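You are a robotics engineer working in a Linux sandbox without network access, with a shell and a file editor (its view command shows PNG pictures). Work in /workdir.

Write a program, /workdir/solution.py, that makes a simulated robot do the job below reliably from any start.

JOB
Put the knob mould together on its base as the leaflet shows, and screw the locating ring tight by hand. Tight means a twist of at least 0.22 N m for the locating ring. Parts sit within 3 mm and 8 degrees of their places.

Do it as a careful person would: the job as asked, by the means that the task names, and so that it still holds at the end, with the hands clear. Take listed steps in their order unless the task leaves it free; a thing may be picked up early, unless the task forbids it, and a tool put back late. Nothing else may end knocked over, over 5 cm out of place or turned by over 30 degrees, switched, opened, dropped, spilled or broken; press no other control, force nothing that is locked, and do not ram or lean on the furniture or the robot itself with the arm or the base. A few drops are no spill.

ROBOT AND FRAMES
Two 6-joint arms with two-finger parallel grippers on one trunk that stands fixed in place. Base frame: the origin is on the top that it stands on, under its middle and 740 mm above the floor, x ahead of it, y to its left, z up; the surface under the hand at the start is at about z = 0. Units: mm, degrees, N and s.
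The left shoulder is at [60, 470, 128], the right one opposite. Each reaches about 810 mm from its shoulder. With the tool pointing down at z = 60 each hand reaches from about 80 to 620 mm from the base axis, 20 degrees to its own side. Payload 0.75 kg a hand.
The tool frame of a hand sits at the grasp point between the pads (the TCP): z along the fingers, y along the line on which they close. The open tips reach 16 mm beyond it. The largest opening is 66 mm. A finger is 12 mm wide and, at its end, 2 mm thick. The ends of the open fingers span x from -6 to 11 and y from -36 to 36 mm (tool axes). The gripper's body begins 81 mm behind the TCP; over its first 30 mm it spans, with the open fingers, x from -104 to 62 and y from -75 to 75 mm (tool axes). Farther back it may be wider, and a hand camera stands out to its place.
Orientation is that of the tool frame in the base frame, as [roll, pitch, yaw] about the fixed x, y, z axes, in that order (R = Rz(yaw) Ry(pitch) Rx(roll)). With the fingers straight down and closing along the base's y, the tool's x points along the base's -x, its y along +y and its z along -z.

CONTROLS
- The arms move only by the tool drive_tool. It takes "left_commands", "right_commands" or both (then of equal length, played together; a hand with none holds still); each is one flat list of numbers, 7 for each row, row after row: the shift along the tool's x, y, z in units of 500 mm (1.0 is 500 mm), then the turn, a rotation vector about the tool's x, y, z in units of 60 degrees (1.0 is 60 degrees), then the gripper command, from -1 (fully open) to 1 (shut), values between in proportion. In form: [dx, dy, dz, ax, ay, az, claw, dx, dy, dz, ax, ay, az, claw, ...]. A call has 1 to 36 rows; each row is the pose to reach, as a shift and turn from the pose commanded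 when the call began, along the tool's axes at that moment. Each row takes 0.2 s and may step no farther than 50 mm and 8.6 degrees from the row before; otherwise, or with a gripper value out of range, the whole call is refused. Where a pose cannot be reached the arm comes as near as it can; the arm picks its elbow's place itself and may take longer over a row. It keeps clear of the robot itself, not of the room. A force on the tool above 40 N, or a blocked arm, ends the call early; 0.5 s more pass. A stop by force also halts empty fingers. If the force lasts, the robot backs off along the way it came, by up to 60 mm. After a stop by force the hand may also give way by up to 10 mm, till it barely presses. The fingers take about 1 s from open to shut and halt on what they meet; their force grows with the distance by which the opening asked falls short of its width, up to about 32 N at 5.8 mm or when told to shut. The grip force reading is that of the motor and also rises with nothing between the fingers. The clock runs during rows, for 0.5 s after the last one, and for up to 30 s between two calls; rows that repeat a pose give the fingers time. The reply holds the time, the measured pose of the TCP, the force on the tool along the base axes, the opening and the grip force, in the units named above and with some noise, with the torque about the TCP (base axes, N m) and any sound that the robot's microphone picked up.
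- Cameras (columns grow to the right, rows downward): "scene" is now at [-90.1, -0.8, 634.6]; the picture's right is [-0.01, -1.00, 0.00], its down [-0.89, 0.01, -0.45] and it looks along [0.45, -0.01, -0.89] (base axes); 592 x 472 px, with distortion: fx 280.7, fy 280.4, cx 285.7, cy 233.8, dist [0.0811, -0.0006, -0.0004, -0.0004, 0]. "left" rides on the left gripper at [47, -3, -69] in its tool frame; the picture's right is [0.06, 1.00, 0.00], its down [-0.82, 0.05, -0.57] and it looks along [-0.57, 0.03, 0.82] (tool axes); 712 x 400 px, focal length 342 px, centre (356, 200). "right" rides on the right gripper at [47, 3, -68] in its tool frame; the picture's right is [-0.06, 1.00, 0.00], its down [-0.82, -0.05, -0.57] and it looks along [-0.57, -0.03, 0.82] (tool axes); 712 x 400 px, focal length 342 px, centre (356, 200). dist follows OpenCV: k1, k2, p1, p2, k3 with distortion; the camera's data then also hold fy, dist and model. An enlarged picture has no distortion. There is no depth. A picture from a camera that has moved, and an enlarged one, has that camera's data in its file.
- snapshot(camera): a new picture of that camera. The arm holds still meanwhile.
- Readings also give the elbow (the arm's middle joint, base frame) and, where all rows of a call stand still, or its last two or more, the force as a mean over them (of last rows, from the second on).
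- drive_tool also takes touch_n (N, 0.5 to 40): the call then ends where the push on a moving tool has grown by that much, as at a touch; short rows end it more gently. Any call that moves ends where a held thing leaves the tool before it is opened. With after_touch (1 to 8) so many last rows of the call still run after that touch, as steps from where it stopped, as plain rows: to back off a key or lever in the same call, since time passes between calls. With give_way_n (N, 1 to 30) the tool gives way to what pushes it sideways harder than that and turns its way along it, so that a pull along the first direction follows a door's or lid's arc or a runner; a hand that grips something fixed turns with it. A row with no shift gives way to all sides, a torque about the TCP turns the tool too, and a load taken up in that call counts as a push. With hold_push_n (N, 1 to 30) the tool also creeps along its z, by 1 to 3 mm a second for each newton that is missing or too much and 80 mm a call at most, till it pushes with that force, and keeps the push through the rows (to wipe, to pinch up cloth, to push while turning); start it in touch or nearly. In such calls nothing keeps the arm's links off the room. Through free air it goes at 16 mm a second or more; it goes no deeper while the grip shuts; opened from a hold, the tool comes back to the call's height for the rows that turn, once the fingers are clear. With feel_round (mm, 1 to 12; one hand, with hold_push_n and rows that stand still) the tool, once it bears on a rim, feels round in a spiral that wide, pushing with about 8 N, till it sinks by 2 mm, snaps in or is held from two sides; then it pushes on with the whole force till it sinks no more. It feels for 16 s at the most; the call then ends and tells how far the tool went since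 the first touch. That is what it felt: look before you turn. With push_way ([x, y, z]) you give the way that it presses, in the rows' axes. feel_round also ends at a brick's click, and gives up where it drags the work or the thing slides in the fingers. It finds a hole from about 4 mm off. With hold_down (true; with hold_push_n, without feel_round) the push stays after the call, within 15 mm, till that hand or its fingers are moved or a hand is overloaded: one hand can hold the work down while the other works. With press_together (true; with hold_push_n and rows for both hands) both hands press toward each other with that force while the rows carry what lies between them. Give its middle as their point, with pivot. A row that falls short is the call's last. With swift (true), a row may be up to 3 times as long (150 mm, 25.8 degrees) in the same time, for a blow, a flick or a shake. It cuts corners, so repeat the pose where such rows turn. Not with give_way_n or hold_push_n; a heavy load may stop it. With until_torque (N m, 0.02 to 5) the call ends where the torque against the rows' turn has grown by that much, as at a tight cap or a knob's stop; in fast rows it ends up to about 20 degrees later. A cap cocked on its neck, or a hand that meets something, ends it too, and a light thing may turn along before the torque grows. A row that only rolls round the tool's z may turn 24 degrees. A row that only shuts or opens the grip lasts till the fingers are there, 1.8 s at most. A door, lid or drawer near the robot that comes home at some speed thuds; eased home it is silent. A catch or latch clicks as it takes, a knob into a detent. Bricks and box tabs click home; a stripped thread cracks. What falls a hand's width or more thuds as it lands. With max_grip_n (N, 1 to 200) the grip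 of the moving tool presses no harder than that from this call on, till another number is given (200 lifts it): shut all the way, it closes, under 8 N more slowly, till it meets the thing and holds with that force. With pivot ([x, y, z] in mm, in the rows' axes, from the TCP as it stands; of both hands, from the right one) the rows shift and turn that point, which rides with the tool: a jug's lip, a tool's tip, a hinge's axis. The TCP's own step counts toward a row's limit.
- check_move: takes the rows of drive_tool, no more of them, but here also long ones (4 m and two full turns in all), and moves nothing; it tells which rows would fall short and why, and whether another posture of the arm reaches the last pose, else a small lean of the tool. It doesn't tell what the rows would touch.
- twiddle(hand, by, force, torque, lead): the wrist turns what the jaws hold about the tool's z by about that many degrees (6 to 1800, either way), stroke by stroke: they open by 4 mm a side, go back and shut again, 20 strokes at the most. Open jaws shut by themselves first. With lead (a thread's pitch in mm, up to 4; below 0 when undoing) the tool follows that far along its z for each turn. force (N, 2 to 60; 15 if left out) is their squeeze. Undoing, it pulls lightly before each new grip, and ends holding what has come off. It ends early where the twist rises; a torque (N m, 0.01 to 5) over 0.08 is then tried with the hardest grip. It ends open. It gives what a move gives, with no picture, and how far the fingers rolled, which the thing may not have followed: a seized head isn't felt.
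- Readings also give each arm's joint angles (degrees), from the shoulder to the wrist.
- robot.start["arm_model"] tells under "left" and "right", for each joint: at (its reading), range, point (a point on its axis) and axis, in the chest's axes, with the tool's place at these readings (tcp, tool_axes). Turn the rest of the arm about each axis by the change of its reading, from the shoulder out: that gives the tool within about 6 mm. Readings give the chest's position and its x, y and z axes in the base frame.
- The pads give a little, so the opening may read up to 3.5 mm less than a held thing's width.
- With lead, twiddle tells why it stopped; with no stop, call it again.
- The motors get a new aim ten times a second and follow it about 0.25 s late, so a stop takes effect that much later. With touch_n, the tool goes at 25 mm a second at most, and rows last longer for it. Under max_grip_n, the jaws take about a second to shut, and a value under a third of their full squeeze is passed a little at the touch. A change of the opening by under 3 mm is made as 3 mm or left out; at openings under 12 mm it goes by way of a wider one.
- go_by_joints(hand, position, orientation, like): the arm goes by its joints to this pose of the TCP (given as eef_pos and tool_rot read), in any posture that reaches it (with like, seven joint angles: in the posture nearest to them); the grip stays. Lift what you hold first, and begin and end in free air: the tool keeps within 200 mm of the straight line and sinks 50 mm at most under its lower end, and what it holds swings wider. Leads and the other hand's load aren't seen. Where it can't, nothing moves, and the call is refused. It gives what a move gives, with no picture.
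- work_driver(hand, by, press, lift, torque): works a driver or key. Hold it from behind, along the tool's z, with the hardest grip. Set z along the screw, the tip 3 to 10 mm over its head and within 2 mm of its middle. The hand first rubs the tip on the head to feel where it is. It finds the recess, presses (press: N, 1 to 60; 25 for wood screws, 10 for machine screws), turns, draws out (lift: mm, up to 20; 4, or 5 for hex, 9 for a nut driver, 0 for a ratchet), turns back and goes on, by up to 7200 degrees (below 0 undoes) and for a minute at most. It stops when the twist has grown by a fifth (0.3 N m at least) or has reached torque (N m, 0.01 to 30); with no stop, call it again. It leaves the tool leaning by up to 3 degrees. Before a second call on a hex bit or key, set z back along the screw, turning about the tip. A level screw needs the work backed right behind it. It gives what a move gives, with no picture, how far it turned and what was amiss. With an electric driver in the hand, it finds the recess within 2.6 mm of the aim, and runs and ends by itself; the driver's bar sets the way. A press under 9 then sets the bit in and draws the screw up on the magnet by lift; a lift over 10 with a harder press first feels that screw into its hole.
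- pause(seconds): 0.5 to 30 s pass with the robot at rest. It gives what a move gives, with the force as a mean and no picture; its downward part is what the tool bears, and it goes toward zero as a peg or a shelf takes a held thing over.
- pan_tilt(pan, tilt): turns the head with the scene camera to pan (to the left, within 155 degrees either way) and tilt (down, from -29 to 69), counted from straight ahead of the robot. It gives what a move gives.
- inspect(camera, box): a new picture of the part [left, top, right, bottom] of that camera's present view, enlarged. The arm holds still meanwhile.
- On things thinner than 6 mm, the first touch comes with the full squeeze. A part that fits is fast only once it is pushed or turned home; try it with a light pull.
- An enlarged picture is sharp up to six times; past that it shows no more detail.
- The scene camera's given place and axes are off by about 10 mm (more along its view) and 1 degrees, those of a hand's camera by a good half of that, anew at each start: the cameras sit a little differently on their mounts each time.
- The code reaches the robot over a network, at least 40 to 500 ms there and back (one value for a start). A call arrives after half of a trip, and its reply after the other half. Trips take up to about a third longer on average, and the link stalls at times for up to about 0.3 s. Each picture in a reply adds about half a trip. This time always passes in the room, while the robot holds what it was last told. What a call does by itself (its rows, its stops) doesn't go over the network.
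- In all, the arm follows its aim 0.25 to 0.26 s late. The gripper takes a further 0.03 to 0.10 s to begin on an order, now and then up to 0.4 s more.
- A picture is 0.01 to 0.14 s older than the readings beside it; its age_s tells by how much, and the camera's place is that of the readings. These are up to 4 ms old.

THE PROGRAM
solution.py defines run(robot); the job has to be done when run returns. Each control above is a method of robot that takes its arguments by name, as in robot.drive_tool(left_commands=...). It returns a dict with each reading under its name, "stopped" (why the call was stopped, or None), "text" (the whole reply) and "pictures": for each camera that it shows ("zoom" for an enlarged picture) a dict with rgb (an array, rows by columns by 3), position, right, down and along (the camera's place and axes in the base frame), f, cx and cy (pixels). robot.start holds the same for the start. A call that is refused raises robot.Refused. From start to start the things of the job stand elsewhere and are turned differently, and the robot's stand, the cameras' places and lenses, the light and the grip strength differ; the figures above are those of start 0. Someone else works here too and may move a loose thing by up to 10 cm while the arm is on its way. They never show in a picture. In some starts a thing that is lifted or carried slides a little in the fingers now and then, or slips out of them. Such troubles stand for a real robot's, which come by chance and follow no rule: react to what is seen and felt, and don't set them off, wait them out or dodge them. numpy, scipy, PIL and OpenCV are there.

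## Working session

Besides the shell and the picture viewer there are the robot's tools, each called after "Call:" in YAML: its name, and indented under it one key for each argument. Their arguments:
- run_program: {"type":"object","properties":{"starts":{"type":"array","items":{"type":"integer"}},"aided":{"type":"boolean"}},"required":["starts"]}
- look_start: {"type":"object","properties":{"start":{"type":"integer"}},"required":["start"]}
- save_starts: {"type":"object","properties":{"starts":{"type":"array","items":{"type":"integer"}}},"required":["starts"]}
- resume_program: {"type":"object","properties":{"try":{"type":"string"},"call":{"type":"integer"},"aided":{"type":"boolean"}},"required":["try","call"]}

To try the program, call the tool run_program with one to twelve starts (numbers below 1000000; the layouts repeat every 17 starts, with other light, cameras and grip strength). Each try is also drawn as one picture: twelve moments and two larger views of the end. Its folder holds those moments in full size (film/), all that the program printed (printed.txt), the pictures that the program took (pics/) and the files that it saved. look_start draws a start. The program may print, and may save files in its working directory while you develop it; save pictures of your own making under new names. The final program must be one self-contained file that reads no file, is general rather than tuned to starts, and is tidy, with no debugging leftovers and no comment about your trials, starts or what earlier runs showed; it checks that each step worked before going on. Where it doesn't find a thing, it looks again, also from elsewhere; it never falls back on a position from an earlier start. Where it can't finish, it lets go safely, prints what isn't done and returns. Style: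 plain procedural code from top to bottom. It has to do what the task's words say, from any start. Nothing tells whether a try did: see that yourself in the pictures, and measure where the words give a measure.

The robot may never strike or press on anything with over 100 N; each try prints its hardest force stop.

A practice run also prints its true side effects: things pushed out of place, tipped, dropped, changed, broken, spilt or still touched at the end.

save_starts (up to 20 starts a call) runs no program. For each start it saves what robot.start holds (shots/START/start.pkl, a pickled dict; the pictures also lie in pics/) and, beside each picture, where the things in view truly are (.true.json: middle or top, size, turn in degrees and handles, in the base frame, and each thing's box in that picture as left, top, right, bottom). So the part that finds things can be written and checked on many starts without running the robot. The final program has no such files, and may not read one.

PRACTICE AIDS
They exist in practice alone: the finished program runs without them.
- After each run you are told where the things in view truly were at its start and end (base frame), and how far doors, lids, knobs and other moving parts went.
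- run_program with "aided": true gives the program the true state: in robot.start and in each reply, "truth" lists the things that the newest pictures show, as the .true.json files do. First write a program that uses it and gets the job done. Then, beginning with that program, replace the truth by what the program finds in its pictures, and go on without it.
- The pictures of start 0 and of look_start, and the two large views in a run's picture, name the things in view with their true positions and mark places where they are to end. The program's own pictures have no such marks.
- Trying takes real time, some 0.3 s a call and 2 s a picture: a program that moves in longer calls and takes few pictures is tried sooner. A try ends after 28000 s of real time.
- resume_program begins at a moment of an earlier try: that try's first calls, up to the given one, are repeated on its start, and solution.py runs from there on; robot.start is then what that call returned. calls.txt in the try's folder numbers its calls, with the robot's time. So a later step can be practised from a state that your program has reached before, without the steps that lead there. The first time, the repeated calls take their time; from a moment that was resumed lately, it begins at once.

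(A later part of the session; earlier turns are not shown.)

```bash
cd /workdir; cat src/j_work.py
```

```text
# ---------------------------------------------------------------- picking up and putting down

FINGERTIP = np.array([2.5, 0, 12])


def close_look(world, arm, thing, doubt):
    if not locate(world, snap(world, arm, middle(thing), extent(thing) + 6 * doubt), thing, doubt):
        thing['state'] = 'lost'
        raise Trouble(f"the {thing['kind']} is not where it was")


def reach_for(world, arm, thing, grip):
    """Bring the open fingers round a part."""
    park(world, other_arm(world, arm))
    set_jaws(world, arm, opening(thing['kind']))
    travel(world, arm, inverse(arm, drawn_back(thing['pose'] @ grip, 45)))
    close_look(world, arm, thing, 4.0)
    slide(world, arm, drawn_back(thing['pose'] @ grip, 8))
    close_look(world, arm, thing, 1.5)
    if settle(world, arm, thing['pose'] @ grip, FINGERTIP, 0.8) > 3:
        raise Trouble(f"the fingers do not get round the {thing['kind']}")


def take_hold(world, plan):
    arm, thing = plan['arm'], plan['thing']
    print('PLAN', thing['kind'], arm['name'], round(plan['cost'], 1), plan['start'][:3, 3].round(), plan['end'][:3, 3].round(), (inverse(arm, plan['start'] @ plan['grip']) / DEG).round(), (inverse(arm, plan['end'] @ plan['grip']) / DEG).round())  #dev
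    thing['pose'] = plan['start']
    thing['tried'].append((arm['name'], (plan['start'] @ plan['grip'])[:3, 2]))
    reach_for(world, arm, thing, plan['grip'])
    arm['grip'] = invert(true_tool(arm)) @ thing['pose']
    arm['grip'][1, 3] = 0
    set_jaws(world, arm, 0)
    arm['held'], arm['own lead'], thing['state'] = thing, arm['lead'].copy(), 'held'
    check_grip(arm)


def lift(world, arm, height):
    slide(world, arm, shift(z=height) @ true_tool(arm), 4.0)


def tool_for(arm, place):
    return invert(arm['sway']) @ place @ invert(arm['grip'])


def height_over(arm, end):
    return held_pose(arm)[2, 3] - end[2, 3]


def lower(world, arm, end):
    """Lower the held part until something bears it. Returns its height over the end pose."""
    aim = height_over(arm, end)
    while -2.5 < height_over(arm, end) < aim + 5:
        aim -= 4
        slide(world, arm, tool_for(arm, shift(z=aim) @ end), 8.0, learn=False)
    print('  lower', round(aim), (to_vector(invert(end) @ held_pose(arm)) / np.repeat([1, DEG], 3)).round(1), round(arm['force']))  #dev
    return height_over(arm, end)


def bear_down(world, arm, end, pushes):
    """Push a part straight down with one force after another, each for as long as the part gives to it."""
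    for push in pushes:
        height = math.inf
        while -1.5 - push / 10 < height_over(arm, end) < height - 0.8:
            height = height_over(arm, end)
            q = inverse(arm, tool_for(arm, shift(z=height) @ end))
            steer(world, arm, [pressing(arm, q, arm['grip'][:3, 3], -push * UP)], learn=False)
            print('  lower', round(push), (to_vector(invert(end) @ held_pose(arm)) / np.repeat([1, DEG], 3)).round(1), round(arm['force']))  #dev
        if arm['force'] > 34:
            break
    return height_over(arm, end)


def let_go(world, arm):
    thing = arm['held']
    relax(world, arm)
    release(arm, 'loose')
    set_jaws(world, arm, opening(thing['kind']))
    slide(world, arm, drawn_back(true_tool(arm), 45), 8.0)


def set_down(world, arm, end):
    """Put the held part on the table."""
    thing = arm['held']
    travel(world, arm, inverse(arm, tool_for(arm, shift(z=35) @ end)))
    thing['pose'], tool = held_pose(arm), true_tool(arm)
    fit = fit_alone(snap(world, arm), thing, tool @ shift(*FINGERTIP), IN_HAND[0])
    if fit['support'][0] > 0.65:
        arm['grip'] = invert(tool) @ fit['pose']
    settle(world, arm, tool_for(arm, shift(z=10) @ end), arm['grip'][:3, 3], 2.0)
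    lower(world, arm, end)
    let_go(world, arm)
    thing['pose'] = shift(*(thing['pose'] - end)[:2, 3]) @ end


def move_aside(world, plan):
    take_hold(world, plan)
    lift(world, plan['arm'], 45)
    set_down(world, plan['arm'], plan['end'])


def drag(world, plan):
    arm = plan['arm']
    take_hold(world, plan)
    slide(world, arm, shift(*(plan['end'] - plan['start'])[:2, 3], 2) @ true_tool(arm), 4.0)
    let_go(world, arm)
    plan['thing']['pose'] = plan['end']


# ---------------------------------------------------------------- seating a part

# How far a part may have shifted and turned between the pads: as a rule, and after a slide.
IN_HAND = np.array([(1.5, 0.5, 1.5, DEG, 2.5 * DEG, DEG), (5, 0.5, 5, DEG, 10 * DEG, DEG)])


def watch(world, arm, seat, height):
    """Bring the other hand's camera to one place after another from which it sees the held part over its seat."""
    watcher, thing = other_arm(world, arm), arm['held']
    x, y = np.array(PARTS[thing['kind']]['top'][:2]) / 2 + 1
    target = carry(seat, (0, 0, height))
    points = carry(seat, [(x * math.cos(a), y * math.sin(a), height + z) for a in np.arange(8) * math.pi / 4 for z in (-2, 5)])
    stops = [inverse(arm, tool_for(arm, seat @ shift(z=z))) for z in (height, 0, height + 30)]
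    working = [solid for q in stops for solid in moving_solids(arm, q)]
    screens = moving_solids(arm, stops[0]) + thing_solids(world) + world['tall']
    options, tried = [], []
    for swing, pitch, distance in itertools.product(range(-80, 81, 20), (10, 25, 40), (190, 240, 300)):
        q = viewpoint(watcher, target, radial(watcher, target) + swing * DEG, pitch * DEG, distance + y / 2, 110)
        if joint_room(q) > 0:
            eyes = [(forward(a, at) @ a['mount'])[:3, 3] - target for a, at in ((watcher, q), (arm, stops[0]))]
            across = norm(np.cross(*eyes)) / norm(eyes[0]) / norm(eyes[1])
            options.append((4 * hidden(screens, target + eyes[0], points).mean() - 2 * across + distance / 200
                            + (swing / 100) ** 2 + ((pitch - 28) / 30) ** 2, swing, q))
    for _, swing, q in sorted(options, key=lambda option: option[0]):
        if swing not in tried and clearance(arm_solids(watcher, q, 66), working) > 25 and go_look(world, watcher, q):
            tried.append(swing)
            yield watcher


def measure_held(world, arm):
    """Measure the held part against the fitted ones with both cameras. Returns whether they show it."""
    thing, tool = arm['held'], true_tool(arm)
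    thing['pose'] = tool @ arm['grip']
    views = [snap(world, arm), snap(world, other_arm(world, arm), carry(thing['pose'], (0, 0, 3)), max(110, extent(thing) * 0.9))]
    for spread in IN_HAND:
        place = fit_held(views, fitted(world), thing, tool @ shift(*FINGERTIP), spread)
        if place is not None:
            arm['grip'] = invert(arm['sway'] @ tool) @ place
            return True
    return False


def line_up(world, arm, place):
    """Bring the held part to a pose, by what both cameras see. Returns whether it is there."""
    lever = max(PARTS[arm['held']['kind']]['top'][1] / 2 - 15, 0) * (arm['held']['kind'] not in ROUND)
    for attempt in range(7):
        if not measure_held(world, arm):
            return False
        miss = to_vector(invert(place) @ held_pose(arm))
        print('  miss', (miss / np.repeat([1, DEG], 3)).round(2), 'in hand', arm['grip'][:3, 3].round(1), (arm['grip'][:2, 2] / DEG).round(1))  #dev
        limit = 0.6 + 0.25 * max(0, attempt - 2)
        if max(norm(miss[:2]), abs(miss[2]) / 3.5, norm(miss[3:5]) / DEG / 2.2, abs(miss[5]) * lever * 1.2) < limit:
            return True
        settle(world, arm, tool_for(arm, place), arm['grip'][:3, 3])
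    return False


def caught(arm, step):
    """Whether the held part is so far into its seat that it stays there when it is let go."""
    return norm((held_pose(arm) - step['seat'])[:2, 3]) < 10 and height_over(arm, step['seat']) < step['caught']


def insert(world, arm, end, step):
    """Put the held part into its seat as far as it goes lightly, and let go of it."""
    entry = step['seat'][2, 3] + step['entry'] - end[2, 3]
    above = end @ shift(z=entry + 22)
    travel(world, arm, inverse(arm, tool_for(arm, above)))
    for _ in itertools.islice(watch(world, arm, end, entry + 3), 4):
        settle(world, arm, tool_for(arm, end @ shift(z=entry + 12)), arm['grip'][:3, 3], 2.0)
        if line_up(world, arm, end @ shift(z=entry + 4)):
            if lower(world, arm, end) > step['rest'] + 2.5:
                bear_down(world, arm, end, (3, 6, 10))
            if caught(arm, step):
                let_go(world, arm)
                return
        slide(world, arm, tool_for(arm, above), 5.0)
    raise Trouble(f"the {step['kind']} does not go in")


def height_in_seat(world, thing, step, watcher=None):
    """How high a part sits over its seat, or None if it is not there."""
    seat, kind = step['seat'], thing['kind']
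    point, span = carry(seat, (0, 0, PARTS[kind]['top'][2] * 0.7)), max(110, extent(thing))
    views = itertools.chain([snap(world, watcher, point, span)] if watcher else [], look_at(world, point, span))
    spread = np.array([0.7, 0.7, 2, 1.5 * DEG, 1.5 * DEG, DEG * (kind not in ROUND)])
    for view in itertools.islice(views, 3):
        view = aligned(view, fitted(world), thing)
        view['blockers'] = view['blockers'] + [solid for other in fitted(world) for solid in placed(other['pose'], other['model']['solids'])]
        fits = [fit_alone(view, dict(thing, pose=seat @ shift(z=z)), seat @ shift(z=z), spread) for z in range(0, step['entry'] + 3, 5)]
        fit = max(fits, key=lambda fit: fit['support'][0])
        show([view], [view['camera']], [thing['model']], [fit['pose']], kind, fit)  #dev
        miss = to_vector(invert(seat) @ fit['pose'])
        print('  SEAT', kind, (miss / np.repeat([1, DEG], 3)).round(2), [round(float(f['support'][0]), 2) for f in fits], fit['borne'].sum())  #dev
        if fit['support'][0] > 0.62 and fit['borne'].sum() > 40 and norm(miss[:2]) < 2.5:
            thing['pose'] = fit['pose']
            return miss[2]
    return None


def press_home(world, thing, step):
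    """Press a tight part into its seat with the shut fingers, from straight above."""
    kind, seat = thing['kind'], step['seat']
    start = seat @ shift(z=(invert(seat) @ thing['pose'])[2, 3])
    grips = [turn(2, spin) @ shift(z=thing['model']['length']) @ tool_axes(0, 0) @ shift(-4.5, 0, -16) for spin in spins(kind)]
    park_both(world)
    plan = best_plan(world, carry_plans(world, thing, start, [seat], [(0, start, grips)]))
    if not plan:
        raise Trouble(f'the {kind} is stuck out of reach')
    arm = plan['arm']
    print('PRESS', arm['name'], round(plan['cost'], 1), (inverse(arm, start @ plan['grip']) / DEG).round())  #dev
    arm['grip'] = invert(plan['grip'])
    set_jaws(world, arm, 45)
    travel(world, arm, inverse(arm, shift(z=30) @ start @ plan['grip']))
    for height in (15, 6):
        view = snap(world, arm)
        arm['sway'] = aligned(view, fitted(world), thing)['camera'] @ invert(view['camera'])
        settle(world, arm, tool_for(arm, shift(z=height) @ start), FINGERTIP, 0.6)
    set_jaws(world, arm, 0)
    with contextlib.suppress(Trouble):  # a stop by force only ends the push
        lower(world, arm, seat)
        bear_down(world, arm, seat, (15, 22, 28, 32, 35, 38, 41))
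    relax(world, arm)
    lift(world, arm, 30)
    set_jaws(world, arm, 45)


def push_home(world, thing, step):
    """Take a part again that is stuck on the way into its seat, and push it on."""
    seat = min(turnings(thing['kind'], step['seat']), key=lambda place: norm(place - thing['pose']))
    park_both(world)
    plan = best_plan(world, carry_plans(world, thing, thing['pose'], [seat]))
    if not plan:
        raise Trouble(f"the {thing['kind']} is stuck out of reach")
    take_hold(world, plan)
    arm = plan['arm']
    arm['sway'] = thing['pose'] @ invert(true_tool(arm) @ arm['grip'])
    lower(world, arm, seat)
    bear_down(world, arm, seat, (3, 6, 10, 14))
    let_go(world, arm)


def confirm(world, thing, step, watcher=None):
    """See to it that a part that is at its seat sits home. Returns whether it does."""
    tight = thing['kind'] in PUSH_FITS
    for attempt in range(4):
        thing['state'] = 'lost'
        height = height_in_seat(world, thing, step, None if attempt else watcher)
        if height is None:
            return False
        if height < (1.2 * min(attempt, 2) if tight else step['rest'] + 2.6):
            thing['pose'], thing['state'] = step['seat'] @ shift(z=min(height, step['rest']) * bool(step['rest'])), 'fitted'
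            return True
        if attempt < 3:
            (press_home if tight else push_home)(world, thing, step)
    raise Trouble(f"the {thing['kind']} does not go home")


# ---------------------------------------------------------------- screwing the ring down

def grip_ring(world, arm, centre, roll, offset):
    """Shut the fingers on the ring from straight above, with its axis at that x of the tool."""
    q = inverse(arm, shift(*centre) @ tool_axes(0, 0))
    q[5] = roll
    roll_wrist(world, arm, roll - arm['q'][5])
    settle(world, arm, forward(arm, q) @ shift(-offset), FINGERTIP, 0.6)
    set_jaws(world, arm, 0)
    if abs(arm['width'] - PARTS['locating ring']['hold'][0]) > 4.5:
        raise Trouble('the locating ring is not between the fingers')


def run_on(world, arm, centre):
    """One long stroke with a light push. Returns the twist that it takes, or None where the ring begins to bind."""
    grip_ring(world, arm, centre, -125 * DEG, 0)
    steer(world, arm, [pressing(arm, arm['q'], np.zeros(3), -2 * UP)], learn=False)
    try:
        roll_wrist(world, arm, 250 * DEG, until_torque=0.15)
    except Trouble:
        return None
    return arm['twist']


def nip_up(world, arm, centre, wanted):
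    """A short stroke in small steps, with the ring in the middle of the pads. Returns the twist that it kept up."""
    grip_ring(world, arm, centre, 0, 3.5)
    twists, kept = [0.0], 0.0
    while len(twists) < 12 and kept < wanted:
        roll_wrist(world, arm, 2 * DEG)
        twists.append(arm['twist'])
        kept = max(kept, min(twists[-2:]))
    print('  NIP', wanted, twists, arm['width'])  #dev
    return kept


def screw_down(world, arm, centre, binds):
    """Turn the ring until it bears the twist asked for, with something to spare, on top of the wrist's own friction."""
    frictions, spare = [0.08], 0.1
    for _ in range(16):
        wanted, twist = np.median(frictions) + TIGHT + spare, 0.0
        if binds:
            twist = nip_up(world, arm, centre, wanted)
            binds = twist > wanted / 2
            spare = max(0.04, spare - 0.02 * binds)
        else:
            friction = run_on(world, arm, centre)
            print('  RUN', friction, round(arm['read'][5] / DEG), round(arm['twist'], 2), round(arm['force']), arm['width'])  #dev
            binds = friction is None or friction > wanted / 2
            frictions += [] if binds else [friction]
        relax(world, arm)
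        set_jaws(world, arm, 58)
        if twist >= wanted:
            return
    raise Trouble('the locating ring does not get tight')


def screw_tight(world, step):
    """Screw the ring down, first putting it back if it has come off. Returns whether it is down and tight."""
    kind = step['kind']
    if not of_kind(world, kind, 'fitted') and not advance(world, step):
        return False
    ring = of_kind(world, kind, 'fitted')[0]
    height, grips = ring['pose'][2, 3] - step['seat'][2, 3], [grip_pose(kind, 0, spin) @ shift(2.5) for spin in spins(kind)]
    park_both(world)
    plan = best_plan(world, carry_plans(world, ring, ring['pose'], [step['seat']], [(0, ring['pose'], grips)]))
    if not plan:
        raise Trouble(f'the {kind} is out of reach')
    arm = plan['arm']
    reach_for(world, arm, ring, plan['grip'])
    checkpoint(world, 'screw')  #dev
    ring['state'] = 'lost'
    screw_down(world, arm, (ring['pose'] @ plan['grip'])[:3, 3] - height * UP, height < 1)
    lift(world, arm, 45)
    roll_wrist(world, arm, -arm['q'][5])
    height = height_in_seat(world, ring, step)
    if height is not None:
        ring['state'] = 'fitted'
    return height is not None and height < 2.2


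# ---------------------------------------------------------------- the job

TIGHT = 0.22  # N m

# The leaflet's steps: the part, its seat on the base (y, z), and the heights over that seat at which it
# first meets anything and at which it is caught.
STEPS = [('ejector plate', 0, 14, 34, 16), ('ejector pin', 27, 16, 12, 6), ('ejector pin', -27, 16, 12, 6),
         ('spring', 27, 28, 48, 38), ('spring', -27, 28, 48, 38),
         ('guide pillar', 64, 26, 22, 14), ('guide pillar', -64, 26, 22, 14), ('core plate', 0, 48, 44, 22),
         ('core insert', 27, 56, 20, 12), ('core insert', -27, 56, 20, 12), ('cavity plate', 0, 66, 26, 7),
         ('sprue bush', 0, 67.4, 19, 16.8), ('locating ring', 0, 86, 16, 9)]


def new_step(world, kind, y, z, entry, hold):
    """The ring rests on its thread until it is turned."""
    return {'kind': kind, 'seat': world['base']['pose'] @ shift(0, y, z), 'entry': entry, 'caught': hold,
            'rest': 5 * (kind == 'locating ring')}


def clear_hands(world, step):
    """Put down what a hand still holds, unless it is in its seat, and take both hands out of the way."""
    for arm in world['arms'].values():
        thing = arm['held']
        relax(world, arm)
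        if thing and caught(arm, step):
            let_go(world, arm)
        elif thing:
            lift(world, arm, 45)
            ends = [end for spot in free_spots(world, thing, 4) for end in turnings(thing['kind'], spot)]
            _, k = easiest(world, arm, thing, [tool_for(arm, end) for end in ends])
            set_down(world, arm, ends[k])
        elif arm['claw'] > 0.95:
            set_jaws(world, arm, min(66, arm['width'] + 20))
        if true_tool(arm)[2, 3] < 160:
            slide(world, arm, drawn_back(true_tool(arm), 40), 8.0)
    park_both(world)


def advance(world, step):
    """Do the next thing that a step needs. Returns whether the step is done."""
    kind, seat = step['kind'], step['seat']
    for thing in of_kind(world, kind, 'lost') + of_kind(world, kind, 'loose'):
        if norm((thing['pose'] - seat)[:2, 3]) < 25 and confirm(world, thing, step):
            return True
        if thing['state'] == 'lost':
            find_again(world, thing)
    if not of_kind(world, kind, 'loose'):
        find_missing(world, kind)
    park_both(world)
    things = of_kind(world, kind, 'loose')
    direct = best_plan(world, [plan for thing in things for plan in seat_plans(world, thing, thing['pose'], seat)])
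    bar = direct['cost'] if direct else math.inf
    if bar > (4 if kind not in RODS else 12):
        relay = best_plan(world, [plan for thing in things for plan in relay_plans(world, thing, seat) if plan['cost'] < bar])
        pull = kind not in ROUND and min(bar, relay['cost'] if relay else bar) > 5 and drag_plan(world, things[0], seat)
        if pull:
            drag(world, pull)
            return False
        if relay:
            move_aside(world, relay)
            return False
    if not direct:
        raise Trouble(f'no way to bring the {kind} to its seat')
    arm, thing = direct['arm'], direct['thing']
    take_hold(world, direct)
    lift(world, arm, 45)
    insert(world, arm, direct['end'], step)
    return confirm(world, thing, step, other_arm(world, arm))


def recover(world, step):
    """Get both hands free and clear after a mishap. Returns whether they are."""
    for _ in range(3):
        try:
            clear_hands(world, step)
            return True
        except (Trouble, world['robot'].Refused) as trouble:
            print(f'Clearing the hands again: {trouble}.')
    return False


def do_step(world, row, work):
    """Keep at a step of the leaflet until it is done."""
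    troubled = False
    for _ in range(10):
        try:
            if troubled:
                find_mould(world)
            troubled = False
            if work(world, new_step(world, *row)):
                return
        except (Trouble, world['robot'].Refused) as trouble:
            print(f'Trying again: {trouble}.')
            checkpoint(world, 'trouble')  #dev
            troubled = True
            if not recover(world, new_step(world, *row)):
                break
    raise Trouble(f'the {row[0]} could not be fitted')
```

```bash
cd /workdir; cat src/a_geom.py src/d_models.py src/g_plan.py
```

```text
import contextlib
import functools
import itertools
import math

import cv2
import numpy as np
from scipy.optimize import least_squares
from scipy.spatial import ConvexHull
from scipy.spatial.transform import Rotation

DEG = math.pi / 180
UP = np.array([0.0, 0.0, 1.0])


class Trouble(Exception):
    """A step could not be done."""


# ---------------------------------------------------------------- poses (4 x 4 matrices, mm and radians)

def pose(rotation=np.eye(3), place=(0, 0, 0)):
    matrix = np.eye(4)
    matrix[:3, :3] = rotation
    matrix[:3, 3] = place
    return matrix


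def shift(x=0.0, y=0.0, z=0.0):
    return pose(place=(x, y, z))


def turn(axis, angle):
    """Turn about the x (0), y (1) or z (2) axis."""
    matrix = np.eye(4)
    i, j = (axis + 1) % 3, (axis + 2) % 3
    matrix[i, i] = matrix[j, j] = math.cos(angle)
    matrix[j, i] = math.sin(angle)
    matrix[i, j] = -matrix[j, i]
    return matrix


def invert(matrix):
    return pose(matrix[:3, :3].T, -matrix[:3, :3].T @ matrix[:3, 3])


def carry(matrix, points):
    return np.asarray(points, float) @ matrix[:3, :3].T + matrix[:3, 3]


def from_vector(vector):
    return pose(cv2.Rodrigues(np.array(vector[3:], float))[0], vector[:3])


def to_vector(matrix):
    return np.r_[matrix[:3, 3], Rotation.from_matrix(matrix[:3, :3]).as_rotvec()]


def norm(vector):
    return float(np.linalg.norm(vector))


def heading(vector):
    return math.atan2(vector[1], vector[0])


def spun(matrix, angle):
    """A pose, turned about the upright through its own origin."""
    return pose(turn(2, angle)[:3, :3] @ matrix[:3, :3], matrix[:3, 3])


def upright(matrix):
    return matrix[2, 2] > 0.7


def tool_axes(azimuth, pitch):
    """Fingers down, camera looking toward azimuth, fingers leaning that way by pitch."""
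    return turn(2, azimuth) @ turn(1, math.pi - pitch)


def hull(points, margin=0.0):
    """A convex solid: 24 planes [nx, ny, nz, d] with n . p + d < 0 inside, and 24 corners [x, y, z, 1]."""
    planes = np.unique(ConvexHull(points).equations.round(4), axis=0) - (0, 0, 0, margin)
    return np.array([np.resize(planes, (24, 4)), np.resize(np.c_[points, np.ones(len(points))], (24, 4))])


def box(x0, x1, y0, y1, z0, z1):
    return hull([(x, y, z) for x in (x0, x1) for y in (y0, y1) for z in (z0, z1)])


def post(x, y, radius, z0, z1):
    angles = np.arange(12) * math.pi / 6
    return hull([(x + radius * math.cos(a), y + radius * math.sin(a), z) for a in angles for z in (z0, z1)])


def placed(matrix, solids):
    return list(np.reshape(solids, (-1, 2, 24, 4)) @ np.array([invert(matrix), matrix.T]))


def clearance(these, those):
    """The gap between two sets of solids, at the least; below zero they overlap."""
    these, those = np.reshape(these, (-1, 2, 24, 4)), np.reshape(those, (-1, 2, 24, 4))
    gaps = []
    for one, other in ((these, those), (those, these)):
        heights = other[:, 1].transpose(1, 0, 2).reshape(-1, 4) @ one[:, 0].transpose(1, 0, 2).reshape(-1, 4).T
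        gaps.append(heights.reshape(24, len(other), 24, len(one)).min(0).max(1))
    return float(np.maximum(gaps[0], gaps[1].T).min(initial=999))


def hidden(solids, eye, points):
    """Which points have a solid between them and the eye."""
    rays, behind = points - eye, np.zeros(len(points), bool)
    for planes, _ in solids:
        slope = planes[:, :3] @ rays.T
        cross = -(planes[:, :3] @ eye + planes[:, 3] + 0.2)[:, None] / np.where(abs(slope) < 1e-9, 1e-9, slope)
        behind |= np.where(slope <= -1e-9, cross, 0).max(0, initial=0) < np.where(slope > -1e-9, cross, 1).min(0, initial=1)
    return behind


# ---------------------------------------------------------------- the hand and the parts (mm)

@functools.cache
def finger_solids(width, margin=0.0):
    """The two fingers in the tool's frame, grown by a margin."""
    solids = []
    for side in (1, -1):
        corners = [(-0.4, 0, 16), (9.4, 0, 16), (-0.4, 2.2, 16), (9.4, 2.2, 16), (-17.3, 4.7, -30), (19, 4.7, -30),
                   (-14, 18, -20), (16.6, 18, -20), (-30, 9, -62), (25, 9, -62), (-30, 40, -62), (25, 40, -62)]
        solids.append(hull([(x, side * (width / 2 + y), z) for x, y, z in corners], margin))
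    return solids


def finger_model(width):
    lines = []
    for side in (1, -1):
        y = side * width / 2
        lines += [((-0.39, y, 16), (9.39, y, 16)), ((-0.39, y, 16), (-17.24, y + side * 4.7, -30)),
                  ((9.39, y + side * 2.23, 16), (16.6, y + side * 17.91, -20))]
    return shape(lines=lines)


HAND = [box(-104, 62, -34, 34, -150, -81), box(-45, 45, -75, 75, -150, -76), box(30, 66, -26, 26, -90, -52),
        box(-35, 35, -45, 45, -235, -150)]
FOREARM, UPPER_ARM = [box(-30, 310, -45, 45, -35, 35)], [box(0, 320, -50, 50, -45, 45)]


def arm_solids(arm, q, width):
    elbow, _, tool = frames(arm, q)
    return placed(tool, finger_solids(round(width)) + HAND) + placed(elbow, FOREARM) \
        + placed(shift(*arm['shoulder']) @ turn(2, q[0]) @ turn(1, q[1]), UPPER_ARM)


LEAFLET = hull([(x, y, z) for x, z in ((0, 0), (94, 265), (99, 265), (193, 0)) for y in (-212, 212)])


def holes(ys, top, radius, bevel):
    """The rims of bevelled holes in a row along y."""
    return [rim for y in ys for rim in ((0, y, top, radius + bevel), (0, y, top - bevel, radius, bevel))]


BASE = shape(boxes=[(-27, 27, 48, 80, 14, 48), (-27, 27, -80, -48, 14, 48)], rods=[(0, 0, 5, 14, 32)],
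             rims=holes((64, -64), 48, 6.1, 1.2) + [(0, 0, 34, 3), (0, 0, 32, 5), (0, 0, 14, 5)],
             lines=loop(-45, 45, -100, 100, 1.5) + loop(-45, 45, -100, 100, 12.5) + loop(-43.5, 43.5, -98.5, 98.5, 14),
             cores=[hull([(a * (45 - inset), b * (100 - inset), z) for a in (1, -1) for b in (1, -1)
                          for z, inset in ((0, 0), (12.5, 0), (14, 1.5))])])


def turned_part(pieces, rims=()):
    """A round part from its pieces (radius, z0, z1, bevel at the foot, bevel at the top)."""
    rods = [(0, 0, radius, z0 + foot, z1 - top) for radius, z0, z1, foot, top in pieces]
    own = {rim for radius, z0, z1, foot, top in pieces
           for rim in ((0, 0, z0 + foot, radius), (0, 0, z1 - top, radius), (0, 0, z1, radius - top))}
    return dict(shape(rods=rods, rims=sorted(own) + list(rims)), radius=max(piece[0] for piece in pieces), length=pieces[-1][2])


# colour: as colours() gives it; top: width, length and height of what shows from above;
# hold: the width to grip, and the height of the fingertips.
PARTS = {
    'ejector plate': {
        'model': shape(boxes=[(-27, 27, -47, 47, 0, 14)], rims=holes((27, -27), 14, 3.1, 1) + [(0, 0, 14, 5.15)]),
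        'count': 1, 'colour': (-0.45, -0.27, -0.45), 'spread': (0.16, 0.16, 0.55), 'top': (54, 94, 14), 'hold': (54, 3)},
    'core plate': {
        'model': shape(boxes=[(-27, 27, -80, 80, 0, 18)],
                       rims=holes((27, -27), 18, 12.15, 1) + [(0, 64, 18, 6.15), (0, -64, 18, 6.15)]),
        'count': 1, 'colour': (-0.44, -0.25, 0.8), 'spread': (0.16, 0.11, 0.6), 'top': (54, 160, 18), 'hold': (54, 3)},
    'cavity plate': {
        'model': shape(boxes=[(-27, 27, -80, 80, 0, 20)], cores=[post(0, 0, 15.5, 20, 26.9)],
                       rims=[(0, 64, 20, 6.15), (0, -64, 20, 6.15), (0, 0, 27, 14.2), (0, 0, 27, 12.2)]),
        'count': 1, 'colour': (-0.13, -0.6, 0.0), 'spread': (0.22, 0.25, 0.9), 'top': (54, 160, 20), 'hold': (54, 4)},
    'spring': {
        'model': turned_part([(7.38, 0, 18.8, 0.8, 0.75)], holes([0], 18.8, 3.95, 1)),
        'count': 2, 'colour': (-1.3, -0.13, -0.15), 'spread': (0.55, 0.2, 0.8), 'top': (14, 14, 12), 'hold': (15, 5)},
    'core insert': {
        'model': turned_part([(12, 0, 10, 1, 0), (8, 10, 20, 0, 1)], [(0, 0, 20, 3.2)]),
        'count': 2, 'colour': (-0.65, 0.55, 0.1), 'spread': (0.22, 0.3, 0.9), 'top': (22, 22, 12), 'hold': (16, 11.5)},
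    'sprue bush': {
        'model': turned_part([(6, 0, 20, 1, 0), (11, 20, 35, 0, 1)], [(0, 0, 35, 2.5)]),
        'count': 1, 'colour': (-0.95, 0.23, 0.1), 'spread': (0.25, 0.18, 0.9), 'top': (20, 20, 30), 'hold': (22, 28)},
    'locating ring': {
        'model': turned_part([(21.1, 0, 19, 0, 1.1)], [(0, 0, 19, 7)]),
        'count': 1, 'colour': (-0.43, -0.27, -0.45), 'spread': (0.16, 0.16, 0.55), 'top': (40, 40, 16), 'hold': (42, 4)},
    'rack': {
        'model': shape(boxes=[(-20, 20, -125, 125, 0, 24)]),
        'count': 1, 'colour': (-0.47, -0.14, 0.75), 'spread': (0.16, 0.13, 0.6), 'top': (40, 250, 24)},
    'ejector pin': {'model': turned_part([(3, 0, 60, 0.8, 0.8)]), 'count': 2, 'top': (6, 6, 60), 'hold': (6, 27)},
    'guide pillar': {'model': turned_part([(6, 0, 66, 1.5, 1.5)]), 'count': 2, 'top': (12, 12, 66), 'hold': (12, 34)}}
RACK_HOLES = [shift(0, y, 4) for y in (-100, -50, 0, 50, 100)]
RODS = ('ejector pin', 'guide pillar')
REVERSIBLE = RODS + ('spring',)
PUSH_FITS = ('core insert', 'sprue bush')
ROUND = REVERSIBLE + PUSH_FITS + ('locating ring',)


# ---------------------------------------------------------------- free space

def robot_solids(arms):
    """The camera mast in the middle, and the foot of each arm."""
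    for arm in arms.values():
        x, y, z = arm['shoulder']
        arm['foot'] = [post(x, y, 108, 0, 16), post(x, y, 76, 0, z + 35)]
    pole = hull([(x + a, b, z) for x, z in ((0, 110), (-90, 600)) for a in (-20, 20) for b in (-20, 20)])
    return [post(0, 0, 51, 0, 50), post(0, 0, 42, 50, 115), pole, box(-150, -30, -80, 80, 560, 720)]


def thing_solids(world, but=()):
    return [solid for thing in world['things'] if thing['state'] != 'held' and not any(thing is b for b in but)
            for solid in placed(thing['pose'], thing['model']['solids'])]


def obstacles(world, but=None):
    return world['tall'] + thing_solids(world, [but]) + [foot for arm in world['arms'].values() for foot in arm['foot']]


def moving_solids(arm, q=None):
    """The arm and what it holds."""
    q = arm['q'] if q is None else q
    solids = arm_solids(arm, q, arm['width'])
    return solids + (placed(forward(arm, q) @ arm['grip'], arm['held']['model']['solids']) if arm['held'] else [])


def surroundings(world, arm, but=()):
    other = other_arm(world, arm)
    grown = np.array(moving_solids(other) + world['tall'])
    grown[:, 0, :, 3] -= 4
    return np.array(list(grown) + other['foot'] + world['unknown'] + thing_solids(world, but))


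def room(arm, solids, around):
    """The gap between an arm's solids and the things round it, the table and its own foot."""
    solids = np.array(solids)
    hand = np.delete(solids, (6, 7), 0)
    low, high = solids[:, 1, :, :3].min((0, 1)) - 60, solids[:, 1, :, :3].max((0, 1)) + 60
    near = (around[:, 1, :, :3].max(1) > low).all(1) & (around[:, 1, :, :3].min(1) < high).all(1)
    return min(clearance(solids, around[near]) if near.any() else 60, clearance(hand, arm['foot'] + [solids[7]]) + 10,
               hand[:, 1, :, 2].min() + 2)


def raised(arm, q, height, inward=0):
    """The joints with the hand at that height, drawn in or leant as far as its reach demands."""
    tool = forward(arm, q)
    out = np.r_[tool[:2, 3] - arm['shoulder'][:2], 0]
    out /= norm(out)
    for back, lean in ((0, 0), (0, 10), (30, 10), (60, 15), (-50, 0), (100, 20), (-100, 0), (150, 25)):
        place = np.r_[tool[:2, 3] - (back + inward) * out[:2], max(height, tool[2, 3])]
        lifted = inverse(arm, shift(*place) @ from_vector(np.r_[0, 0, 0, np.cross(out, UP) * lean * DEG]) @ pose(tool[:3, :3]))
        if joint_room(lifted) > 0:
            return lifted
    return q


def route(world, arm, goal):
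    """Waypoints that keep the arm clear of everything on its way to these joint values, or None."""
    start, around = arm['q'], surroundings(world, arm)
    ends = [room(arm, moving_solids(arm, q), around) for q in (start, goal)]
    ways = [[goal]]
    for inward, height in itertools.product((0, 70, 140), (130, 180, 250, 340)):
        ups = [raised(arm, start, height, inward), raised(arm, goal, height, inward)]
        ways += [[ups[0], goal], [ups[1], goal], ups + [goal]]
    for inward, height in itertools.product((0, 70), (130, 250, 340)):
        ways.append([raised(arm, start, height, inward), raised(arm, arm['home'], height), raised(arm, goal, height, inward), goal])
    for margin, way in itertools.product((35, 18, 8), ways):
        path = [q for a, b in zip([start] + way, way) for q in in_steps(arm, a, b, min(30, 1.5 * margin))]
        places = np.array([forward(arm, q)[:3, 3] for q in [start] + path])
        away = [np.linalg.norm(places - place, axis=1) * margin / 290 for place in places[[0, -1]]]
        need = np.minimum(margin, np.minimum(ends[0] + away[0], ends[1] + away[1]) - 2)
        if all(room(arm, moving_solids(arm, path[k]), around) >= need[k + 1]
               for k in sorted(range(len(path)), key=lambda k: k % 4)):
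            return way
    return None


def travel(world, arm, goal):
    way = route(world, arm, goal)
    if way is None:
        raise Trouble(f"no free way for the {arm['name']} arm")
    glide(world, arm, way)


def viewpoint(arm, target, azimuth, pitch, distance, row):
    """Joints that put a point into that row of the camera's picture, in the middle column."""
    axes = tool_axes(azimuth, pitch) @ arm['mount']
    ray = axes[:3, :3] @ rays(arm['lens'], (arm['lens']['centre'][0], row))
    return inverse(arm, pose(axes[:3, :3], target - ray / norm(ray) * distance) @ invert(arm['mount']))


def radial(arm, point):
    return heading(np.array(point[:2]) - arm['shoulder'][:2])


def go_look(world, arm, q):
    """Go to these joint values if there is room. Returns whether the arm went."""
    way = joint_room(q) > 0 and room(arm, moving_solids(arm, q), surroundings(world, arm)) > 25 and route(world, arm, q)
    if way and allowed(world, arm, way):
        glide(world, arm, way)
        return True
    return False


def park(world, arm):
    if norm(arm['q'] - arm['home']) > 8 * DEG:
        travel(world, arm, arm['home'])
        go_home(world, arm)


def park_both(world):
    for arm in world['arms'].values():
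        park(world, arm)
```

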